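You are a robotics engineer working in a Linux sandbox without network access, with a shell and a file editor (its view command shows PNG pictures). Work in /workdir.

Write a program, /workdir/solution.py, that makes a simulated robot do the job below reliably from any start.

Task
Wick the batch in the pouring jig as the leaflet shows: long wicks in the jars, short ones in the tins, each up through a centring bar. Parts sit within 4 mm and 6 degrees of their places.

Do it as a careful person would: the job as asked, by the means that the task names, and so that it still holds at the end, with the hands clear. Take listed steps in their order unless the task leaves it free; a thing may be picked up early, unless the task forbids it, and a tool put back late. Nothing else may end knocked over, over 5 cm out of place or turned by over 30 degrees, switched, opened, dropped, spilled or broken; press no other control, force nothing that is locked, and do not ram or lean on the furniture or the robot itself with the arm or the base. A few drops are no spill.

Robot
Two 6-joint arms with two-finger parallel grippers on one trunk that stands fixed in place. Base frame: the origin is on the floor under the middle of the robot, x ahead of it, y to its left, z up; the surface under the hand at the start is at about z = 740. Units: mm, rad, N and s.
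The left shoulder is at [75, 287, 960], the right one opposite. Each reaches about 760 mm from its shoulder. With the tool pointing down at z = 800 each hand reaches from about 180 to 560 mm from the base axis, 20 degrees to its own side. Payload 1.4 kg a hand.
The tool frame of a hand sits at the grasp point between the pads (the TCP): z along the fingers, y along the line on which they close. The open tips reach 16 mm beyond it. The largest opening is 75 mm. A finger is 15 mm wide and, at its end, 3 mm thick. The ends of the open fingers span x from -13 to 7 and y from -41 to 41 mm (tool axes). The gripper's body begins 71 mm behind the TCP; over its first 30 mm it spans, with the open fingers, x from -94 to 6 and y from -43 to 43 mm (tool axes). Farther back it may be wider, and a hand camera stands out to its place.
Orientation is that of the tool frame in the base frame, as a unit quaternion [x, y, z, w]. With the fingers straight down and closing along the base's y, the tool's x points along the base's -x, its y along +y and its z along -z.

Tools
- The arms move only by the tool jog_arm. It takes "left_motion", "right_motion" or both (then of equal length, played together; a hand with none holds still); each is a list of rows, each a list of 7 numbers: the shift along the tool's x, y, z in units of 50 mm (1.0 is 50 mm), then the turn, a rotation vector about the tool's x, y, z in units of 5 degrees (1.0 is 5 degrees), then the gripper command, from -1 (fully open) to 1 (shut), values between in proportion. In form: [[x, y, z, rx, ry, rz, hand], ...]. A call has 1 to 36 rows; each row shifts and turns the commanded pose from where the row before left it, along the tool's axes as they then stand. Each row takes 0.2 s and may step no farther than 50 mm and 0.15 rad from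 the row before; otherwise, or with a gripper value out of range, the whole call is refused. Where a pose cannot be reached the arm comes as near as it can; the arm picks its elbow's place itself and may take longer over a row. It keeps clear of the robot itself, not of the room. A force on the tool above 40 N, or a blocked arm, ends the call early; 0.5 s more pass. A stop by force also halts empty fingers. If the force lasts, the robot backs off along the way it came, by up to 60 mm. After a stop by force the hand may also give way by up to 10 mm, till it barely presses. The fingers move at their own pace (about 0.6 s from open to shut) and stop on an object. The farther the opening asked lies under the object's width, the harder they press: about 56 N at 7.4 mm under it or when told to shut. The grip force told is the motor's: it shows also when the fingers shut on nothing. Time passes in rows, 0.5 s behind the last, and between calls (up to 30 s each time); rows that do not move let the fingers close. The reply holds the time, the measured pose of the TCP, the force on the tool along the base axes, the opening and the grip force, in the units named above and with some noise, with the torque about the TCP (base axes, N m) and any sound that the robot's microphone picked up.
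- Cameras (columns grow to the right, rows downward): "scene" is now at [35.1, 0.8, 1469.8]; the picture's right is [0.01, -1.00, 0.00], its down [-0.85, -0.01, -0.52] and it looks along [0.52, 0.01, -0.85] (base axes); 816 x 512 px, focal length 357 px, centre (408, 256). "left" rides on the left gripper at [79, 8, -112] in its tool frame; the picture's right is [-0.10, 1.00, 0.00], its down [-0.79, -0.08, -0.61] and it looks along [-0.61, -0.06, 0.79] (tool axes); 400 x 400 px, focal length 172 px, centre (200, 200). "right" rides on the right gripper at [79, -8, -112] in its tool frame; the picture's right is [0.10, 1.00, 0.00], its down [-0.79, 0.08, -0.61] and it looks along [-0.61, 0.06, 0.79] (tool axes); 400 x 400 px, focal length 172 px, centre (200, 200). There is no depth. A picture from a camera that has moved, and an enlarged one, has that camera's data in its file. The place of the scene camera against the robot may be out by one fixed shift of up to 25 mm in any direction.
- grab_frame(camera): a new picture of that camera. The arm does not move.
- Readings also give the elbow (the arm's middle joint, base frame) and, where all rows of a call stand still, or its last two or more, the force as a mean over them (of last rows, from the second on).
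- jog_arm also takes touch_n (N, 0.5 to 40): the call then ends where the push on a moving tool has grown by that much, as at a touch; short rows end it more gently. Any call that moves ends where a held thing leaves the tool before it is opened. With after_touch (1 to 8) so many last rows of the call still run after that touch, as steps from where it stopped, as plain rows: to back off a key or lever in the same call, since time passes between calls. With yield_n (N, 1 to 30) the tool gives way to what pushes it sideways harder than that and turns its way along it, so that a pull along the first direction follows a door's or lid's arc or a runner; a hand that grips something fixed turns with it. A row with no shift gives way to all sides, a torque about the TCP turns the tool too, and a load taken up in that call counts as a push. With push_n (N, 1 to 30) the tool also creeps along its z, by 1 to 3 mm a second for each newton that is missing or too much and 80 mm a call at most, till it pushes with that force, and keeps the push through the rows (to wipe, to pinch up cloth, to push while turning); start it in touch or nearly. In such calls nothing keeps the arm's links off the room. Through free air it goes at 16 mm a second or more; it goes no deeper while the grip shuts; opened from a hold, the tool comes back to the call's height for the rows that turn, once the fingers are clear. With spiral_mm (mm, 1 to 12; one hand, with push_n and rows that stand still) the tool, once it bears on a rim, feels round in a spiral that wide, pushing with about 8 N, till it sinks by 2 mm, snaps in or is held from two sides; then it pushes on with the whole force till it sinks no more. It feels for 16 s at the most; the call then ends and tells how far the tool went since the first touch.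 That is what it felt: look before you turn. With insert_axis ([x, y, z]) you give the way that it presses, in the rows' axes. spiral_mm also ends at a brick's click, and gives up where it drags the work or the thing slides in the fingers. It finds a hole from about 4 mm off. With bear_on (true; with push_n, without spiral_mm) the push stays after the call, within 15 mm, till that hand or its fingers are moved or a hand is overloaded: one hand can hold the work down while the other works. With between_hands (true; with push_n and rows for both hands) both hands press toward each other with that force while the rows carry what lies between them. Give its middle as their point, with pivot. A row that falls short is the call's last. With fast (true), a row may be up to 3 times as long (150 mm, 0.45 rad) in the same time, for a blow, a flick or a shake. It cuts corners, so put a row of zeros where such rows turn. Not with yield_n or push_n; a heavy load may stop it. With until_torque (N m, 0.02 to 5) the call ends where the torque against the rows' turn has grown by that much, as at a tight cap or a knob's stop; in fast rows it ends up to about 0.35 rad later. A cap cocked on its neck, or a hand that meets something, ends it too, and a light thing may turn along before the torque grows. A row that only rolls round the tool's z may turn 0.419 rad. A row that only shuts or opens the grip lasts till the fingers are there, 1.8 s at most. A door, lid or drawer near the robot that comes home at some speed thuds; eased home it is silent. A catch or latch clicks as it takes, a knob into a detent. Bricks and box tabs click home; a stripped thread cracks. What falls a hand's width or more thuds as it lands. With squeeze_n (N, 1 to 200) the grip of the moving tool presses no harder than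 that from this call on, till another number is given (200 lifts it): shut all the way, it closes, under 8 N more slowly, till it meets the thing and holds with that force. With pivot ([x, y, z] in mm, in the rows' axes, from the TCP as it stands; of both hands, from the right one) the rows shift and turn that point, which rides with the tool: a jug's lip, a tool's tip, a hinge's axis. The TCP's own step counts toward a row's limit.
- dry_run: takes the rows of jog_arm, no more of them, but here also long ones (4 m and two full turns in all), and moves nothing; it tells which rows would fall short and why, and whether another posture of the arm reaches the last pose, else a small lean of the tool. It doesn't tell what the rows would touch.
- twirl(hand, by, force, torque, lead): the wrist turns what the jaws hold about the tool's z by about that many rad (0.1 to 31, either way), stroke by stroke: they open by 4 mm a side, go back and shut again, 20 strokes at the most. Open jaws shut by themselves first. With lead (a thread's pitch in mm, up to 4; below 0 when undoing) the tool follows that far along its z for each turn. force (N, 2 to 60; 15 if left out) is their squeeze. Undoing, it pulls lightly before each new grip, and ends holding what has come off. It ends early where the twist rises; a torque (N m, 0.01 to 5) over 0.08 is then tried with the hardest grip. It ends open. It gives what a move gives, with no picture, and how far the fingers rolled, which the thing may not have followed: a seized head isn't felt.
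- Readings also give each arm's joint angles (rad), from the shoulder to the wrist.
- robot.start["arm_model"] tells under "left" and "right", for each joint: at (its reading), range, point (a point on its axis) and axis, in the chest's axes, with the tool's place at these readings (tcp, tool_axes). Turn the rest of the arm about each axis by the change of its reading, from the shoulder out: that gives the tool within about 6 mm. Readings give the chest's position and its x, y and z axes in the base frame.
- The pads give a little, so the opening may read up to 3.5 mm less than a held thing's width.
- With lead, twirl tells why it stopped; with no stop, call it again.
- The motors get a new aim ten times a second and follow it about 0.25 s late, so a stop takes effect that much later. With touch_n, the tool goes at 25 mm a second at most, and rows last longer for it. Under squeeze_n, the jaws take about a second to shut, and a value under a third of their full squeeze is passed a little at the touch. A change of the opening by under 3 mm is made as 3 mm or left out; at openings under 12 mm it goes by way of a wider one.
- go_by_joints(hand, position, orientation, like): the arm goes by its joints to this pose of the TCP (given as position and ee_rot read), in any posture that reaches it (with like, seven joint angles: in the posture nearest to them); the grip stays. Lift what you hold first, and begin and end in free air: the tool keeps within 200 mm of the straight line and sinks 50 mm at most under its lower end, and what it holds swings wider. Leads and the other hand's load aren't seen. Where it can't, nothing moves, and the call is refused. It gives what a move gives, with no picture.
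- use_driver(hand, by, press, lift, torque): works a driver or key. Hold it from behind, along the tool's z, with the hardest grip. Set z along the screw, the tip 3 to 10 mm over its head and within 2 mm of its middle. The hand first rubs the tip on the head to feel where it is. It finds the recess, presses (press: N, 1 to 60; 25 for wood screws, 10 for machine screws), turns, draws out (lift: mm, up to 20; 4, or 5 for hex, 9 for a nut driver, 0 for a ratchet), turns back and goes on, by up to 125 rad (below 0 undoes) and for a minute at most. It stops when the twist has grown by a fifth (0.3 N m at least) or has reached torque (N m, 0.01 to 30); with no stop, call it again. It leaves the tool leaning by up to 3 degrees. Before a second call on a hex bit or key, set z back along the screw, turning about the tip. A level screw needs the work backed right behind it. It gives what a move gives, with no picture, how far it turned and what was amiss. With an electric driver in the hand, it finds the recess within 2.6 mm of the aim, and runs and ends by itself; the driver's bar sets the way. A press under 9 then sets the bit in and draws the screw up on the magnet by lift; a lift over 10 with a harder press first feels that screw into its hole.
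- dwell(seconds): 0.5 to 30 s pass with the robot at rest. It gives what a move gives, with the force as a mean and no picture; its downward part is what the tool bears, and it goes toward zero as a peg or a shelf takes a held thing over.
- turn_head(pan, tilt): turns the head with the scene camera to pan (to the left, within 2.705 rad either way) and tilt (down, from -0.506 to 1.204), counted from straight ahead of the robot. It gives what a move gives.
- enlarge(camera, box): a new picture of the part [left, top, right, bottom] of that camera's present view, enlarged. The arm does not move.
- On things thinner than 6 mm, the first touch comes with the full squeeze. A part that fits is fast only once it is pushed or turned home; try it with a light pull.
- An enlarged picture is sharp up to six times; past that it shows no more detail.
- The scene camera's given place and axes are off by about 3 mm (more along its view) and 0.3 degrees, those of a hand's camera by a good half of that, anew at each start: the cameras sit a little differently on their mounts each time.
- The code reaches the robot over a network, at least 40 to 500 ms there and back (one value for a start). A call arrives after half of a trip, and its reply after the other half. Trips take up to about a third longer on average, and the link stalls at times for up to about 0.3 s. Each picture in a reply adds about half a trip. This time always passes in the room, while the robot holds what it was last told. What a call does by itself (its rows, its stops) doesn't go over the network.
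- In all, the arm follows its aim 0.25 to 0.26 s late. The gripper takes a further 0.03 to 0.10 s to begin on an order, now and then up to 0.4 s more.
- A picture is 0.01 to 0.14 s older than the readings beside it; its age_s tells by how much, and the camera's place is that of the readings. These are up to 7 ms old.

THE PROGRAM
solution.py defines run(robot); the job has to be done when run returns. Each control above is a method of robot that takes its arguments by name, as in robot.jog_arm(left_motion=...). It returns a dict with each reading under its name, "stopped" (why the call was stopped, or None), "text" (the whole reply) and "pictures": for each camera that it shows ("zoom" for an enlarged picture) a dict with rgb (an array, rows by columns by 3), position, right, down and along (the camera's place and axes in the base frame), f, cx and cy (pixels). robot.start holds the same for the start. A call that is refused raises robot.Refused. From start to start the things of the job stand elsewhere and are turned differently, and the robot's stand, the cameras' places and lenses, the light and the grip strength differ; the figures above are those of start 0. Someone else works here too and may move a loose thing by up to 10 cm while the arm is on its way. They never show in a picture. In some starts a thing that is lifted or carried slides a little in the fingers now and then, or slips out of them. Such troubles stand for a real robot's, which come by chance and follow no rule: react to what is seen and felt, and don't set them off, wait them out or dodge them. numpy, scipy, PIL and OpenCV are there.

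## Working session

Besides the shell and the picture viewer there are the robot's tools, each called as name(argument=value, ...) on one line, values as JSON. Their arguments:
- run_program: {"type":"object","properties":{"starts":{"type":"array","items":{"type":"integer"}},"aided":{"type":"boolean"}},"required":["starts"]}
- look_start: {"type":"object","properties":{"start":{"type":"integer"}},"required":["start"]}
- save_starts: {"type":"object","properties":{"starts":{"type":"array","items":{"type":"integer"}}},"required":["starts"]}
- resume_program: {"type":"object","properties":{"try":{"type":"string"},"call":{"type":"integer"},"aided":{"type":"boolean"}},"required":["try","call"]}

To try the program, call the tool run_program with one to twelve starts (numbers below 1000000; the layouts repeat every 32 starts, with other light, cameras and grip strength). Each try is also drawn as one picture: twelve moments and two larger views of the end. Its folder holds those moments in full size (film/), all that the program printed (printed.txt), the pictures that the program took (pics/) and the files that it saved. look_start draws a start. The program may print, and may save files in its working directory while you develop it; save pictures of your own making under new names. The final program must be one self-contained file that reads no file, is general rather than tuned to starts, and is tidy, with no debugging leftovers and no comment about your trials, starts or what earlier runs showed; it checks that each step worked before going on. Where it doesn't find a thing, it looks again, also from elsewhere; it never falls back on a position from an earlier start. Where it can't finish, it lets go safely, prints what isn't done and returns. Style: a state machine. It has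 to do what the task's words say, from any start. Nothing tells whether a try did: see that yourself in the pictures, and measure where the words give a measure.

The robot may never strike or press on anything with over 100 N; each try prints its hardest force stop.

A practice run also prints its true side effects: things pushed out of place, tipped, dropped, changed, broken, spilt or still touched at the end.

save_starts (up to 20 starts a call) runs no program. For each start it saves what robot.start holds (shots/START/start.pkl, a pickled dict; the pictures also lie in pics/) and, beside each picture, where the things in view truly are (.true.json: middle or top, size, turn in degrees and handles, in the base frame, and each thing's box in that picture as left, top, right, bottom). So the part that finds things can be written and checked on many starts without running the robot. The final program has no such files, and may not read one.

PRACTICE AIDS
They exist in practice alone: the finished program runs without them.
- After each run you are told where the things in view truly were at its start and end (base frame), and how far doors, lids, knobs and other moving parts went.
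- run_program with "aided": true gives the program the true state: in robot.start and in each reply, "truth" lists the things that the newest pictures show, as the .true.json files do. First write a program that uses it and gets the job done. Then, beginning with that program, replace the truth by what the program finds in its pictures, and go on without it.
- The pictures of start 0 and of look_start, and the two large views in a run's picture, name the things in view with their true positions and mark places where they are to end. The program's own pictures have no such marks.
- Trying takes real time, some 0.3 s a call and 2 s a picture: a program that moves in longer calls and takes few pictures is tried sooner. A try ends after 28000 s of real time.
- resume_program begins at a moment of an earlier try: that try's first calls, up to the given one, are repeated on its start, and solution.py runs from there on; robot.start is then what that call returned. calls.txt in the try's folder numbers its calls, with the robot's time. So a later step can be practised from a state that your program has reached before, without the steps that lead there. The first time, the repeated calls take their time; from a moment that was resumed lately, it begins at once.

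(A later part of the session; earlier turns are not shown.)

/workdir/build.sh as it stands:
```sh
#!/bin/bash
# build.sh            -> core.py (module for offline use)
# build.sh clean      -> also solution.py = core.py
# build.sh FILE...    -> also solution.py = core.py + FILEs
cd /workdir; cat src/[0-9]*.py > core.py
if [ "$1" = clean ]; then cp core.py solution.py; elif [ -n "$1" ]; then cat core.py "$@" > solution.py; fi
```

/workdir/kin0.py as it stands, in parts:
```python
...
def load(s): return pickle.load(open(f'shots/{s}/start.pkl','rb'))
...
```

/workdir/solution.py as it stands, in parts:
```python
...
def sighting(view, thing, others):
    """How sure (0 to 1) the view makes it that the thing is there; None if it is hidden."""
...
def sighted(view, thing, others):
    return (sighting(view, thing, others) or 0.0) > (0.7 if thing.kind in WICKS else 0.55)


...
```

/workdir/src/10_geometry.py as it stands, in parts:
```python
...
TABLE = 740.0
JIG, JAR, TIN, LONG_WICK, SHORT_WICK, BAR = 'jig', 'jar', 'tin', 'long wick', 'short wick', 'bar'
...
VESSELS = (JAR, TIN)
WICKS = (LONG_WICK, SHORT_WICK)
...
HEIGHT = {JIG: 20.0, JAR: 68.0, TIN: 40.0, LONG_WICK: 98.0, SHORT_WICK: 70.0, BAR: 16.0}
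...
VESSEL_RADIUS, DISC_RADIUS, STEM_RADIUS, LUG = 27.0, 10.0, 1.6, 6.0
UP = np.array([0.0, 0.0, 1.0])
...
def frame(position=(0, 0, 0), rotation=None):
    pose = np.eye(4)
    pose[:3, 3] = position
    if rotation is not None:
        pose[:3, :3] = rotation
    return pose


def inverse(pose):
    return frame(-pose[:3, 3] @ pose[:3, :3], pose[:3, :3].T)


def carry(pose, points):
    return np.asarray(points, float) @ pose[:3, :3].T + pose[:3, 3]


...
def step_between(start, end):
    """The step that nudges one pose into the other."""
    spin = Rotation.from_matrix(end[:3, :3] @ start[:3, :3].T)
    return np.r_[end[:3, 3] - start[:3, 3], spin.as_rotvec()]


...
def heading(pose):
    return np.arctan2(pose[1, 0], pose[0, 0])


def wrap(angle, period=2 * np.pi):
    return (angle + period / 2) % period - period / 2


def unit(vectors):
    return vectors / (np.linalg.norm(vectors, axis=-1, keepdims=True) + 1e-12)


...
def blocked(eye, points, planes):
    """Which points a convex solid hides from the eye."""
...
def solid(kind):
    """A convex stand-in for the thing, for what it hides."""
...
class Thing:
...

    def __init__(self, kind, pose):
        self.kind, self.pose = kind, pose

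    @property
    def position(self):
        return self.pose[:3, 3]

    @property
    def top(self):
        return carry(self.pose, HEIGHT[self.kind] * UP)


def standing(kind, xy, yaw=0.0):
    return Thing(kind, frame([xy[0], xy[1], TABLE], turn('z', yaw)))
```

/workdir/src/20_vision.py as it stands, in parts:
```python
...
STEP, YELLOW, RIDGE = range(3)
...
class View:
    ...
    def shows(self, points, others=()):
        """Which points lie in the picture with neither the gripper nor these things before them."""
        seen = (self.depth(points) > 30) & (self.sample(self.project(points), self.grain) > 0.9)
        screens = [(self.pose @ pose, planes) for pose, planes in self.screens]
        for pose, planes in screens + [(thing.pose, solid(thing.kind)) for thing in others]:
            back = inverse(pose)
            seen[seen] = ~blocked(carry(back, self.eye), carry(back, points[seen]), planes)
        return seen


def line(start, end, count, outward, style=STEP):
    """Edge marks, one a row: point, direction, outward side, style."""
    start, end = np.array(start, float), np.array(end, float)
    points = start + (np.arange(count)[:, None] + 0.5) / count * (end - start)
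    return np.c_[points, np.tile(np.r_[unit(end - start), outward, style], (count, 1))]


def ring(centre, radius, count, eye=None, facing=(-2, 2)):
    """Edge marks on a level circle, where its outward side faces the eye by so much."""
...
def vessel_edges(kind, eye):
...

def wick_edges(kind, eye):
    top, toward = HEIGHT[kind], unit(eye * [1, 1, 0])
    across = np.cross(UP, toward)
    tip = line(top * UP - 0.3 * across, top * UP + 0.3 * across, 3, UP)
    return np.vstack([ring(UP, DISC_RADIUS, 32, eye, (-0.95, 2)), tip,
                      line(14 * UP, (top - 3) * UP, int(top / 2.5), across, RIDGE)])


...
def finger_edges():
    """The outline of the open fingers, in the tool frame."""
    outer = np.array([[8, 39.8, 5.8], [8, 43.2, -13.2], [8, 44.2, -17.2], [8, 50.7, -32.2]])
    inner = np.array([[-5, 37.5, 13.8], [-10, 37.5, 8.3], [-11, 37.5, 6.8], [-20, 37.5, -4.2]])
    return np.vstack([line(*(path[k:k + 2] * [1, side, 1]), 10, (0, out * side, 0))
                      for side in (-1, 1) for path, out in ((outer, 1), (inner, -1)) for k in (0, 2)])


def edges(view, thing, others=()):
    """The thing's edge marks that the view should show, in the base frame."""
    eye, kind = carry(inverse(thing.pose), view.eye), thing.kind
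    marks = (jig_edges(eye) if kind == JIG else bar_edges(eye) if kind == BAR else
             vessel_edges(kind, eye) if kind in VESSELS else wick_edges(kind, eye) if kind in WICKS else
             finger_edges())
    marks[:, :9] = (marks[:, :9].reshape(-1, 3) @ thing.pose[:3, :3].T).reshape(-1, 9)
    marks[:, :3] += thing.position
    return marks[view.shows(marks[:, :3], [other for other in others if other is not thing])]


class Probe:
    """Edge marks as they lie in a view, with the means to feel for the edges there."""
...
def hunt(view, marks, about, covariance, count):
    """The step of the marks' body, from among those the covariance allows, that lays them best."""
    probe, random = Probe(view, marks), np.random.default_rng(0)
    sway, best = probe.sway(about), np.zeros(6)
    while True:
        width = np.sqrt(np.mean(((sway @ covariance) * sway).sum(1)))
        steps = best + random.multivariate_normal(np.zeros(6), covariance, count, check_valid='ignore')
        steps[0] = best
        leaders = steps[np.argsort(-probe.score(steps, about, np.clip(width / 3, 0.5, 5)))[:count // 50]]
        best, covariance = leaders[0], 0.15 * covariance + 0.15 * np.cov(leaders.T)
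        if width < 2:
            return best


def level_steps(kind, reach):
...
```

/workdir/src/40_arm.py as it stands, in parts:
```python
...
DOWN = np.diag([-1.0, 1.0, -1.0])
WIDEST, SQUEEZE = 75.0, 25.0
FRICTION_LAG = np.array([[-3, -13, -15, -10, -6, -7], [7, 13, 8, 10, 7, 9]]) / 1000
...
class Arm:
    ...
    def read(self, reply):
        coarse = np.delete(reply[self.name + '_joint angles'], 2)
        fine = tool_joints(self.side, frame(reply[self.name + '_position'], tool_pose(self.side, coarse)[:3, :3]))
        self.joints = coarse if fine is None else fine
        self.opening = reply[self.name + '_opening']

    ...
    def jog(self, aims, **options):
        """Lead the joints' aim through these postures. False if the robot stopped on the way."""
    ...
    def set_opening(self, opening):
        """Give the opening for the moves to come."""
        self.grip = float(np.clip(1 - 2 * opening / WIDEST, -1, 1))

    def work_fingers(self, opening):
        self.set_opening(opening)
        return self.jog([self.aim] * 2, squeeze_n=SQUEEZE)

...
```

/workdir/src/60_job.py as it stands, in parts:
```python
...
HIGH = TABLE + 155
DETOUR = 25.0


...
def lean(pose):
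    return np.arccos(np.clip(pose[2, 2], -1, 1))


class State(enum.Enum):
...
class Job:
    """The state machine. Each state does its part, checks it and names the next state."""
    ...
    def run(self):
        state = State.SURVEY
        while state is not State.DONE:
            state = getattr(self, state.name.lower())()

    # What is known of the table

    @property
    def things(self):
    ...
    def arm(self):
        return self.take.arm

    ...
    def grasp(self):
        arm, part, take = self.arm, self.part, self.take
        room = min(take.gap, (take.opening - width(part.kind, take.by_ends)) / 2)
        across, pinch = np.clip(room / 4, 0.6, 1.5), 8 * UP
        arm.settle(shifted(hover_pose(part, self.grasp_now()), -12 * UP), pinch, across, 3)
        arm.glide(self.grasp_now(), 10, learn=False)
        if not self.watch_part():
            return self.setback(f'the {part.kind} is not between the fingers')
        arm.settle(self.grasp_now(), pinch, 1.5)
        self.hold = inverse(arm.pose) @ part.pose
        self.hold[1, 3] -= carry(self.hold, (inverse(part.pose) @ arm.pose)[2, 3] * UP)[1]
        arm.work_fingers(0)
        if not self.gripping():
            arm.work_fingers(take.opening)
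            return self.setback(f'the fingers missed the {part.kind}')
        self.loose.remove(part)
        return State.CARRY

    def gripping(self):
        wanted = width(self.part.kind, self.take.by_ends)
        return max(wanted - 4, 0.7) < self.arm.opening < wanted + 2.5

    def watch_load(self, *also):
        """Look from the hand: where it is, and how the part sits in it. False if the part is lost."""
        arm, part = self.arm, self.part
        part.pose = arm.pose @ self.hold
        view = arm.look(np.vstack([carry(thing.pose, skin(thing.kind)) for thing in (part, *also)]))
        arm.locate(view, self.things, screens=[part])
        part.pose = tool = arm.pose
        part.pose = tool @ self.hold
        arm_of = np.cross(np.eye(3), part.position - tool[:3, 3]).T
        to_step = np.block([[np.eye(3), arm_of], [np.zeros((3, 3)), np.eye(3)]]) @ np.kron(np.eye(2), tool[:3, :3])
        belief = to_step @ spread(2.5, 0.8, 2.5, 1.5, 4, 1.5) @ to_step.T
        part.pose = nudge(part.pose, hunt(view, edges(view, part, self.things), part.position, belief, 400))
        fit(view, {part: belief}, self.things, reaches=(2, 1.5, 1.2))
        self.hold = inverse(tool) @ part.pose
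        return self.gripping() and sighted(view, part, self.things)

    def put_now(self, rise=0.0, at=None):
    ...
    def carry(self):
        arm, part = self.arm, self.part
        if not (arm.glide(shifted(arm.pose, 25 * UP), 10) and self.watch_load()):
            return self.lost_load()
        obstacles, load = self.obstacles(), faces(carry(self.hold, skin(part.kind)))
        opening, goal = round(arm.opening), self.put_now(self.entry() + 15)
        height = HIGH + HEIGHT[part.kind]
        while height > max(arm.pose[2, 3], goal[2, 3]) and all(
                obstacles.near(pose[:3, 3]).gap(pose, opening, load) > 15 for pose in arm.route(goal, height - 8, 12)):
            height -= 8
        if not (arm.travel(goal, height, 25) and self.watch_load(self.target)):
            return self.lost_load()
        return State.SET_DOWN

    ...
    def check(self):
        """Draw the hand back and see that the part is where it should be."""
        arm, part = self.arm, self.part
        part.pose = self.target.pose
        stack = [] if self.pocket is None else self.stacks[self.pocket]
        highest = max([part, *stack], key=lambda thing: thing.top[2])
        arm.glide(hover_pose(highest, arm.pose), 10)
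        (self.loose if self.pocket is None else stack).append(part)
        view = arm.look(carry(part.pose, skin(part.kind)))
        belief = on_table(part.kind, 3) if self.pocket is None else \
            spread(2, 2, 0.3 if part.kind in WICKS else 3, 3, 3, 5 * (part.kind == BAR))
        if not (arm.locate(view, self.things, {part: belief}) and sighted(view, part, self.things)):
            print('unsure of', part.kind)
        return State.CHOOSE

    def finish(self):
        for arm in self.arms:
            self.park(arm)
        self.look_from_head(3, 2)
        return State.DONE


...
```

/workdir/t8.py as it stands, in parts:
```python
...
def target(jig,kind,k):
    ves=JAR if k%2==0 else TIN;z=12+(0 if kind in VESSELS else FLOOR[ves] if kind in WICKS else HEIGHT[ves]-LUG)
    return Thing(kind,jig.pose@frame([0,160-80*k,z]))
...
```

View /workdir/v/m.png

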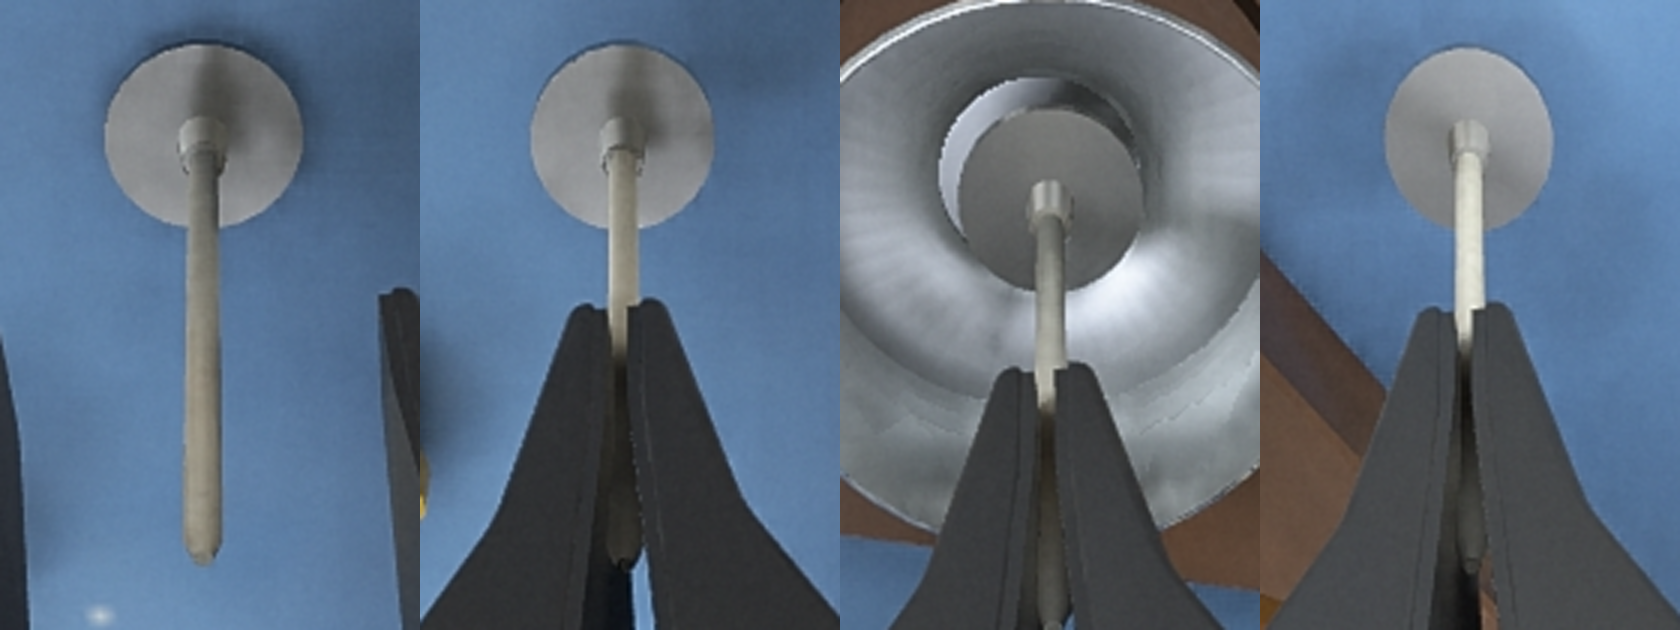

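```bash
cd /workdir; python - <<'E'
import re
def sub(f,a,b,n=1):
    s=open(f).read(); assert s.count(a)>=1,(f,a); open(f,'w').write(s.replace(a,b) if n==0 else s.replace(a,b,n))
V='src/20_vision.py'; G='src/10_geometry.py'; J='src/60_job.py'; A='src/40_arm.py'
sub(G,'''    def __init__(self, kind, pose):
        self.kind, self.pose = kind, pose
''','''    def __init__(self, kind, pose):
        self.kind, self.pose, self.pinched = kind, pose, False

    def hides(self, eye, points):
        """Which points the thing hides from the eye. A vessel can be looked into."""
        back = inverse(self.pose)
        eye, points = carry(back, eye), carry(back, points)
        hidden = blocked(eye, points, solid(self.kind))
        if self.kind in VESSELS and eye[2] > HEIGHT[self.kind]:
            mouth = eye + (points - eye) * (eye[2] - HEIGHT[self.kind]) / np.maximum(eye[2] - points[:, 2:], 1)
            hidden &= np.maximum(np.hypot(*mouth[:, :2].T), np.hypot(*points[:, :2].T)) > VESSEL_RADIUS - 4
        return hidden
''')
sub(V,'''        screens = [(self.pose @ pose, planes) for pose, planes in self.screens]
        for pose, planes in screens + [(thing.pose, solid(thing.kind)) for thing in others]:
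            back = inverse(pose)
            seen[seen] = ~blocked(carry(back, self.eye), carry(back, points[seen]), planes)
        return seen
''','''        for pose, planes in self.screens:
            back = inverse(self.pose @ pose)
            seen[seen] = ~blocked(carry(back, self.eye), carry(back, points[seen]), planes)
        for thing in others:
            seen[seen] = ~thing.hides(self.eye, points[seen])
        return seen
''')
sub(V,'''def wick_edges(kind, eye):
    top, toward = HEIGHT[kind], unit(eye * [1, 1, 0])
    across = np.cross(UP, toward)
    tip = line(top * UP - 0.3 * across, top * UP + 0.3 * across, 3, UP)
    return np.vstack([ring(UP, DISC_RADIUS, 32, eye, (-0.95, 2)), tip,
                      line(14 * UP, (top - 3) * UP, int(top / 2.5), across, RIDGE)])
''','''def wick_edges(kind, eye, pinched):
    """A pinched wick gives along the line of the fingers, so the sides of its foot tell nothing."""
    top, toward = HEIGHT[kind], unit(eye * [1, 1, 0])
    across = np.cross(UP, toward)
    tip = line(top * UP - 0.3 * across, top * UP + 0.3 * across, 3, UP)
    foot = [ring(UP, DISC_RADIUS, 96, eye, facing) for facing in ((-0.97, -0.8), (0.85, 2))] if pinched else \\
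        [ring(UP, DISC_RADIUS, 32, eye, (-0.95, 2))]
    return np.vstack([*foot, tip, line(14 * UP, (top - 3) * UP, int(top / 2.5), across, RIDGE)])
''')
sub(V,'''             vessel_edges(kind, eye) if kind in VESSELS else wick_edges(kind, eye) if kind in WICKS else
             finger_edges())''','''             vessel_edges(kind, eye) if kind in VESSELS else
             wick_edges(kind, eye, thing.pinched) if kind in WICKS else finger_edges())''')
sub(V,'''    probe, random = Probe(view, marks), np.random.default_rng(0)
    sway, best = probe.sway(about), np.zeros(6)
    while True:
''','''    best = np.zeros(6)
    if len(marks) < 8:
        return best
    probe, random = Probe(view, marks), np.random.default_rng(0)
    sway = probe.sway(about)
    for _ in range(8):
''')
sub(V,'''        if width < 2:
            return best
''','''        if width < 2:
            break
    return best
''')
sub(A,'WIDEST, SQUEEZE = 75.0, 25.0','WIDEST = 75.0')
sub(A,'''    def work_fingers(self, opening):
        self.set_opening(opening)
        return self.jog([self.aim] * 2, squeeze_n=SQUEEZE)''','''    def work_fingers(self, opening, squeeze=25.0):
        self.set_opening(opening)
        return self.jog([self.aim] * 2, squeeze_n=squeeze)''')
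sub(J,'''        state = State.SURVEY
        while state is not State.DONE:
            state = getattr(self, state.name.lower())()
''','''        state = State.SURVEY
        for _ in range(MOST_STATES):
            state = getattr(self, state.name.lower())()
            if state is State.DONE:
                return
        self.finish()
''')
sub(J,'DETOUR = 25.0','DETOUR = 25.0\nMOST_STATES = 260')
sub(J,'        arm.work_fingers(0)\n','        arm.work_fingers(0, 10.0 if part.kind in WICKS else 25.0)\n')
sub(J,'''        self.loose.remove(part)
        return State.CARRY''','''        self.loose.remove(part)
        part.pinched = True
        return State.CARRY''')
sub(J,'''        part.pose = tool = arm.pose
''','''        tool = arm.pose
''')
sub(J,'''        return self.gripping() and sighted(view, part, self.things)
''','''        return self.gripping()
''')
sub(J,'''        part.pose = self.target.pose
''','''        part.pose, part.pinched = self.target.pose, False
''')
sub(J,'''        while height > max(arm.pose[2, 3], goal[2, 3]) and all(''','''        while height > max(arm.pose[2, 3], goal[2, 3], TABLE) and all(''')
E
cat > harness.py <<'E'


# ---------------- development harness ----------------
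import pickle as _pk, time as _time, traceback as _tb, os as _os, sys as _sys, io as _io, signal as _sig, faulthandler as _fh, builtins as _bi
np.set_printoptions(precision=1, suppress=True, linewidth=220)
_U = np.r_[1, 1, 1, 57.3, 57.3, 57.3]
_NAME = {'amber jar': JAR, 'low tin': TIN, 'long wick': LONG_WICK, 'short wick': SHORT_WICK, 'centring bar': BAR}
class _G: n = 0; truth = None; t = 0; job = None; view = None; hook = None; force = None; snaps = []; big = {}; t0 = 0; loc = ''; log = None
class _Dog(BaseException): pass
def _say(*a):
    s = ' '.join(str(x) for x in a)
    if _G.log: _G.log.write(s + '\n'); _G.log.flush()
    else: _bi.print(s)
def print(*a):
    _say('>>> #%d' % _G.n, *a)
    if _G.log: _bi.print('#%d' % _G.n, *a, flush=True)
def _bite(*a): raise _Dog('watchdog')
def _arm_dog(on):
    try: _sig.setitimer(_sig.ITIMER_PROF, 100 if on else 0)
    except Exception: pass
    try: _fh.dump_traceback_later(300, exit=True, file=_sys.__stderr__) if on else _fh.cancel_dump_traceback_later()
    except Exception: pass
class _Recorder:
    def __init__(s, robot): s._r, s.start, s.Refused, s.log = robot, robot.start, robot.Refused, []
    def __getattr__(s, name):
        def call(**kw):
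            _G.n += 1
            if _G.n > 2200 or _time.time() - _G.t0 > 2700: raise _Dog('too long')
            _arm_dog(False)
            try: r = getattr(s._r, name)(**kw)
            except s.Refused as e:
                s.log.append((name, kw, str(e))); print('REFUSED', name, e); raise
            finally: _arm_dog(True)
            d = dict(r); d['pictures'] = {k: {a: (cv2.imencode('.png', b, [16, 1])[1] if a == 'rgb' else b) for a, b in p.items()} for k, p in (r.get('pictures') or {}).items()}
            s.log.append((name, kw, d))
            if r.get('truth'): _G.truth = r['truth']
            _G.t = r.get('t', _G.t)
            if 'left_force' in r: _G.force = r
            if r.get('stopped'): print('STOPPED', r['stopped'])
            extra = [l for l in r['text'].split('\n') if name == 'jog_arm' and not l.startswith(('t:', 'left', 'right', 'chest', 'head', 'truth'))]
            if extra: print('TEXT', extra)
            return r
        return call
class _Snap(_pk.Pickler):
    def persistent_id(s, o):
        if isinstance(o, _Recorder): return 'robot'
        if isinstance(o, View): return 'view'
        if isinstance(o, np.ndarray) and o.size > 1000: _G.big[id(o)] = o; return ('big', id(o))
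        if isinstance(o, type) and o.__name__ in ('Thing', 'Arm', 'Grasp', 'Job', 'State'): return ('class', o.__name__)
def _snap(what):
    try: f = _io.BytesIO(); _Snap(f).dump(_G.job); _G.snaps.append((_G.n, what, f.getvalue()))
    except Exception as e: _G.snaps.append((_G.n, what, repr(e)))
def _true(part):
    """truth of the part relative to the believed pose (world shifted onto the true jig)"""
    if not _G.truth or _G.job.jig is None: return ''
    j = _G.job.jig.position; M = frame([385 + 50 * round((j[0] - 385) / 50), 20 + 50 * round((j[1] - 20) / 50), 740]) @ inverse(_G.job.jig.pose)
    c = carry(M, (part.position + part.top) / 2); L = [t for t in _G.truth if _NAME.get(t['name']) == part.kind]
    if not L: return 'true: unseen'
    t = min(L, key=lambda t: np.linalg.norm(c - t['centre']))
    return 'true-est %s tilt %s/%.1f' % (t['centre'] - c, t['tilt'], np.degrees(lean(part.pose))) + (' yaw %.1f' % np.degrees(wrap(np.radians(t['yaw']) - heading(M @ part.pose), np.pi)) if part.kind == BAR else '')
def _wrap(cls, name, after):
    f = getattr(cls, name, None)
    if f is None: return
    def g(self, *a, **k):
        p0 = self.pose if cls is Arm else None; n0 = _G.n
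        if cls is Job: _snap(name)
        r = f(self, *a, **k)
        try: after(self, r, p0, n0, *a, **k)
        except Exception: _say('log error', _tb.format_exc())
        return r
    setattr(cls, name, g)
def _seen(what):
    def f(job, r, p0, n0, *a, **k):
        p = job.part; v = _G.view; s = sighting(v, p, job.things)
        x = ''
        if what == 'load': x = 'hold %s axis %s open %.1f' % (job.hold[:3, 3], job.hold[:3, 2] * 57.3, job.arm.opening)
        if what == 'check': x = 'off %s top %s' % (step_between(job.target.pose, p.pose) * _U, p.top - job.target.top)
        _say('  #%d %s %s s=%s loc %s | %s %s' % (_G.n, what, getattr(r, 'name', r), s and round(s, 2), _G.loc, x, _true(p)))
        if _G.hook: _G.hook(what, job, v)
    return f
def _loc(arm, r, p0, n0, view, *a, **k):
    _G.view = view; _G.loc = step_between(p0, arm.pose) * _U if r else 'FAILED'
    if not _G.job.calibrated: _say('  #%d cal' % _G.n, arm.name, _G.loc)
_wrap(Arm, 'locate', _loc)
_wrap(Arm, 'settle', lambda arm, r, p0, n0, goal, point, *a, **k: _say('  #%d settle %s n=%d from %s to %s' % (_G.n, r, _G.n - n0, carry(p0, point) - carry(goal, point), step_between(goal @ frame(point), arm.pose @ frame(point)) * _U)))
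_wrap(Arm, 'glide', lambda arm, r, p0, n0, goal, *a, **k: _G.job.hold is not None and k and _say('  #%d glide %s F %s' % (_G.n, step_between(goal @ frame(_G.job.hold[:3, 3]), arm.pose @ frame(_G.job.hold[:3, 3])) * _U, np.array(_G.force[arm.name + '_force']))))
_wrap(Job, 'watch_part', _seen('part')); _wrap(Job, 'watch_load', _seen('load')); _wrap(Job, 'check', _seen('check'))
_wrap(Job, 'survey', lambda job, r, *a: _say('#%d SURVEY' % _G.n, dict(collections.Counter(t.kind for t in job.loose)), [len(s) for s in job.stacks]))
def _chosen(job, r, *a):
    if r is State.APPROACH:
        t, p = job.take, job.put
        _say('#%d t=%.0f CHOOSE %s at %s -> %s %s tilt %.0f az %.0f/%.0f%s open %d gap %.0f/%.0f' % (_G.n, _G.t, job.part.kind, job.part.position[:2], job.pocket if job.pocket is not None else job.target.position, t.arm.name, np.degrees(t.tilt), np.degrees(wrap(t.azimuth)), np.degrees(wrap(p.azimuth)), ' ENDS' * t.by_ends, t.opening, t.gap, p.gap))
_wrap(Job, 'choose', _chosen)
for _n in ('approach', 'grasp', 'carry', 'set_down', 'finish', 'calibrate', 'inspect', 'search', 'review'): _wrap(Job, _n, lambda *a, **k: None)
def run(robot):
    rec = _Recorder(robot); _G.n = 0; _G.t0 = _time.time(); _G.snaps = []; replay = getattr(robot, 'replay', False)
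    if not replay: _G.log = open('log.txt', 'w')
    try: _sig.signal(_sig.SIGPROF, _bite)
    except Exception as e: print('no signal watchdog', e)
    try:
        _arm_dog(True)
        _G.job = Job(rec); _G.job.run()
    except (Exception, _Dog): print(_tb.format_exc())
    finally:
        _arm_dog(False)
        print('END t=%.0f real %.0f cpu %.0f' % (_G.t, _time.time() - _G.t0, _time.process_time()))
        if not replay: _pk.dump((robot.start, rec.log, _G.snaps, _G.big), open('rec.pkl', 'wb')); _G.log.close()
E
./build.sh harness.py; grep -n "while" solution.py
cat > t10.py <<'E'
# the watchdog must end a program that spins
import solution as S, time, pickle, types, signal
S._arm_dog=lambda on: signal.setitimer(signal.ITIMER_PROF, 2 if on else 0)
class R:
    replay=True; Refused=RuntimeError; start=pickle.load(open('shots/0/start.pkl','rb'))
def spin(self):
    while True: S.np.zeros(1000).sum()
S.Job.run=spin
S.run(R())
E
timeout 60 python t10.py | tail -4
```

```text
1385:        while height > max(arm.pose[2, 3], goal[2, 3], TABLE) and all(
                   ^^^^^^^^^^^^^^^^^^^^^^
solution._Dog: watchdog

>>> #0 END t=0 real 2 cpu 3
```

run_program(starts=[3], aided=true)

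```text
start 3: the program ran to its end; ended at 973 s after 675 calls; force stops 0; side effects: none; picture: runs/012_start3/film.png
truly, at the start (base frame, mm): amber jar middle [525.0, 355.0, 774.0], turned 177.0 degrees; long wick middle [377.0, -192.0, 789.0], turned -88.0 degrees; centring bar middle [289.0, 170.0, 748.0], turned 20.0 degrees; low tin middle [615.0, 246.0, 760.0], turned 14.0 degrees; short wick middle [353.0, 225.0, 775.0], turned -60.0 degrees; centring bar middle [582.0, 65.0, 748.0], turned -173.0 degrees; amber jar middle [304.0, 378.0, 774.0], turned 97.0 degrees; long wick middle [384.0, -124.0, 789.0], turned -121.0 degrees; centring bar middle [586.0, 154.0, 748.0], turned -70.0 degrees; low tin middle [615.0, -91.0, 760.0], turned 108.0 degrees; short wick middle [525.0, 104.0, 775.0], turned -92.0 degrees; centring bar middle [295.0, 46.0, 748.0], turned -32.0 degrees; amber jar middle [518.0, 171.0, 774.0], turned -86.0 degrees; long wick middle [504.0, -83.0, 789.0], turned -90.0 degrees; centring bar middle [272.0, -36.0, 748.0], turned -89.0 degrees; rotor hub middle [340.0, -390.0, 755.0], turned -90.0 degrees
truly, at the end (base frame, mm): amber jar middle [434.0, -40.0, 787.0], turned -74.0 degrees; long wick middle [435.0, -40.0, 807.0], turned -9.0 degrees; centring bar middle [435.0, 200.0, 795.0], turned 0.0 degrees; low tin middle [435.0, 199.0, 773.0], turned 44.0 degrees; short wick middle [436.0, 40.0, 793.0], turned -111.0 degrees; centring bar middle [434.0, -41.0, 823.0], turned -179.0 degrees; amber jar middle [436.0, 119.0, 787.0], turned 112.0 degrees; centring bar middle [436.0, 120.0, 823.0], turned 0.0 degrees; low tin middle [435.0, 40.0, 773.0], turned 49.0 degrees; centring bar middle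 [435.0, 39.0, 795.0], turned 0.0 degrees; amber jar middle [434.0, 280.0, 787.0], turned 107.0 degrees; centring bar middle [449.0, 281.0, 823.0], turned -1.0 degrees; rotor hub middle [340.0, -390.0, 755.0], turned -90.0 degrees; wax fir tree middle [365.0, -695.0, 768.0], turned -90.0 degrees; carousel base middle [450.0, -555.0, 757.0], turned -90.0 degrees; rotor vane middle [434.0, -372.0, 764.0], turned -90.0 degrees
om [ 4.9 -1.   0. ] to [-0.6  0.3 -0.5 -0.2  0.   0.3]
  #601 glide [ -5.2   3.4 -14.4   1.1   2.1  -0.1] F [-0.3 -1.   1.1]
  #602 glide [-2.7  2.1 -3.1  0.3  0.6  0.1] F [ 1.8 -1.6 -0.7]
  #604 load True s=0.95 loc [-0.2  0.2 -1.3  0.2  0.2  0.1] | hold [ 2.9 -0.1 14.3] axis [-18.4   0.5 -54.3] open 19.8 true-est [ 2.3  0.2 -0.8] tilt 2/2.8 yaw -0.1
  #613 settle True n=9 from [-2.6  2.1 -4.2] to [0.4 0.2 0.8 0.5 0.8 0.2]
  #614 glide [-1.1  0.9  3.2  0.2  0.2  0. ] F [ 2.2 -0.9  0.4]
  #618 check CHOOSE s=0.83 loc [-0.4  0.1 -0.2 -0.2 -0.1 -0.1] | off [-0.1 -0.4  0.7 -0.3  1.1  0. ] top [ 0.2 -0.4  0.7] true-est [0.9 0.4 0.3] tilt 0/1.2 yaw -0.0
#618 t=896 CHOOSE bar at [585.9  69.7] -> 4 left tilt 32 az -83/-90 ENDS open 75 gap 25/20
  #621 part True s=1.0 loc [-0.9  0.7 -0.1  0.5  0.3  0. ] |  true-est [-1.2 -2.9 -0. ] tilt 0/0.0 yaw -0.1
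  #624 part True s=1.0 loc [ 0.2  1.   0.5 -0.2 -0.2  0. ] |  true-est [-1.7 -3.1 -0. ] tilt 0/0.0 yaw 0.4
  #634 settle False n=10 from [-9.   2.2 -8.6] to [-6.8  1.3 -5.2  0.1  1.8 -0.3]
  #635 glide [ 0.1  2.2 -4.7  0.4  0.3  0.4] F [-1.   0.7  5.9]
  #637 part True s=0.94 loc [-0.3  0.2  0.3  0.1 -0.3  0.1] |  true-est [-0.9 -2.1 -0. ] tilt 0/0.0 yaw 0.3
  #640 settle True n=3 from [-3.7  3.  -5.2] to [-0.4  1.4  0.1  0.   0.4 -0.2]
  #644 load True s=1.0 loc [ 0.4  0.7 -0.4  0.3  0.1 -0.2] | hold [ 0.5 -0.3 23.2] axis [-31.5  -0.1 -47.9] open 69.5 true-est [-1.6  0.6  0.4] tilt 0/1.4 yaw 1.6
  #647 load True s=0.91 loc [-0.3 -0.  -0.8  0.3 -0.5  0.5] | hold [ 0.5 -0.3 23. ] axis [-30.9   0.2 -48.2] open 69.5 true-est [0.9 2.3 1.3] tilt 1/0.5 yaw 1.8
  #650 load True s=1.0 loc [-0.6 -1.7  1.2  0.3 -0.   0. ] | hold [ 0.7 -0.5 22.7] axis [-30.7   0.3 -48.4] open 69.5 true-est [1.  1.9 1.7] tilt 0/1.2 yaw 1.3
  #651 settle True n=1 from [-3.1  0.5 -9.7] to [ 0.4 -0.1 -0.6  0.1  0.1 -0.1]
  #652 glide [ -2.2   2.5 -12.6   0.9   1.    0. ] F [-1.  -0.3  1. ]
  #653 glide [-1.3  1.1 -2.3  0.3  0.1 -0. ] F [ 3.3 -2.2 -0.3]
  #655 load True s=0.98 loc [ 0.6  1.1 -0.8  0.  -0.2  0.1] | hold [ 1.3 -0.3 21.9] axis [-31.   -0.3 -48.2] open 69.5 true-est [1.3 2.  0.6] tilt 1/0.8 yaw 1.1
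  #663 settle True n=8 from [-0.3  3.1 -2.6] to [-0.3  0.  -1.3 -0.2 -0.   0.2]
  #664 glide [-0.3  0.1  0.2 -0.4  0.1 -0.1] F [-3.7  1.6  4.4]
  #668 check CHOOSE s=0.96 loc [-0.2 -0.5 -0.1 -0.1  0.2  0. ] | off [-1.4 -0.9 -0.5  2.9 -0.1  1.8] top [-1.4 -1.7 -0.5] true-est [0.4 0.3 1.5] tilt 0/2.9 yaw -0.8
>>> #675 END t=971 real 653 cpu 46
```

```bash
cd /workdir; ls runs/012_start3; sed -n '/CHOOSE short/,$p' runs/012_start3/log.txt | cut -c1-200 | head -150
```

```text
calls.txt
film
film.png
pics
printed.txt
solution.pysed: can't read runs/012_start3/log.txt: No such file or directory
```

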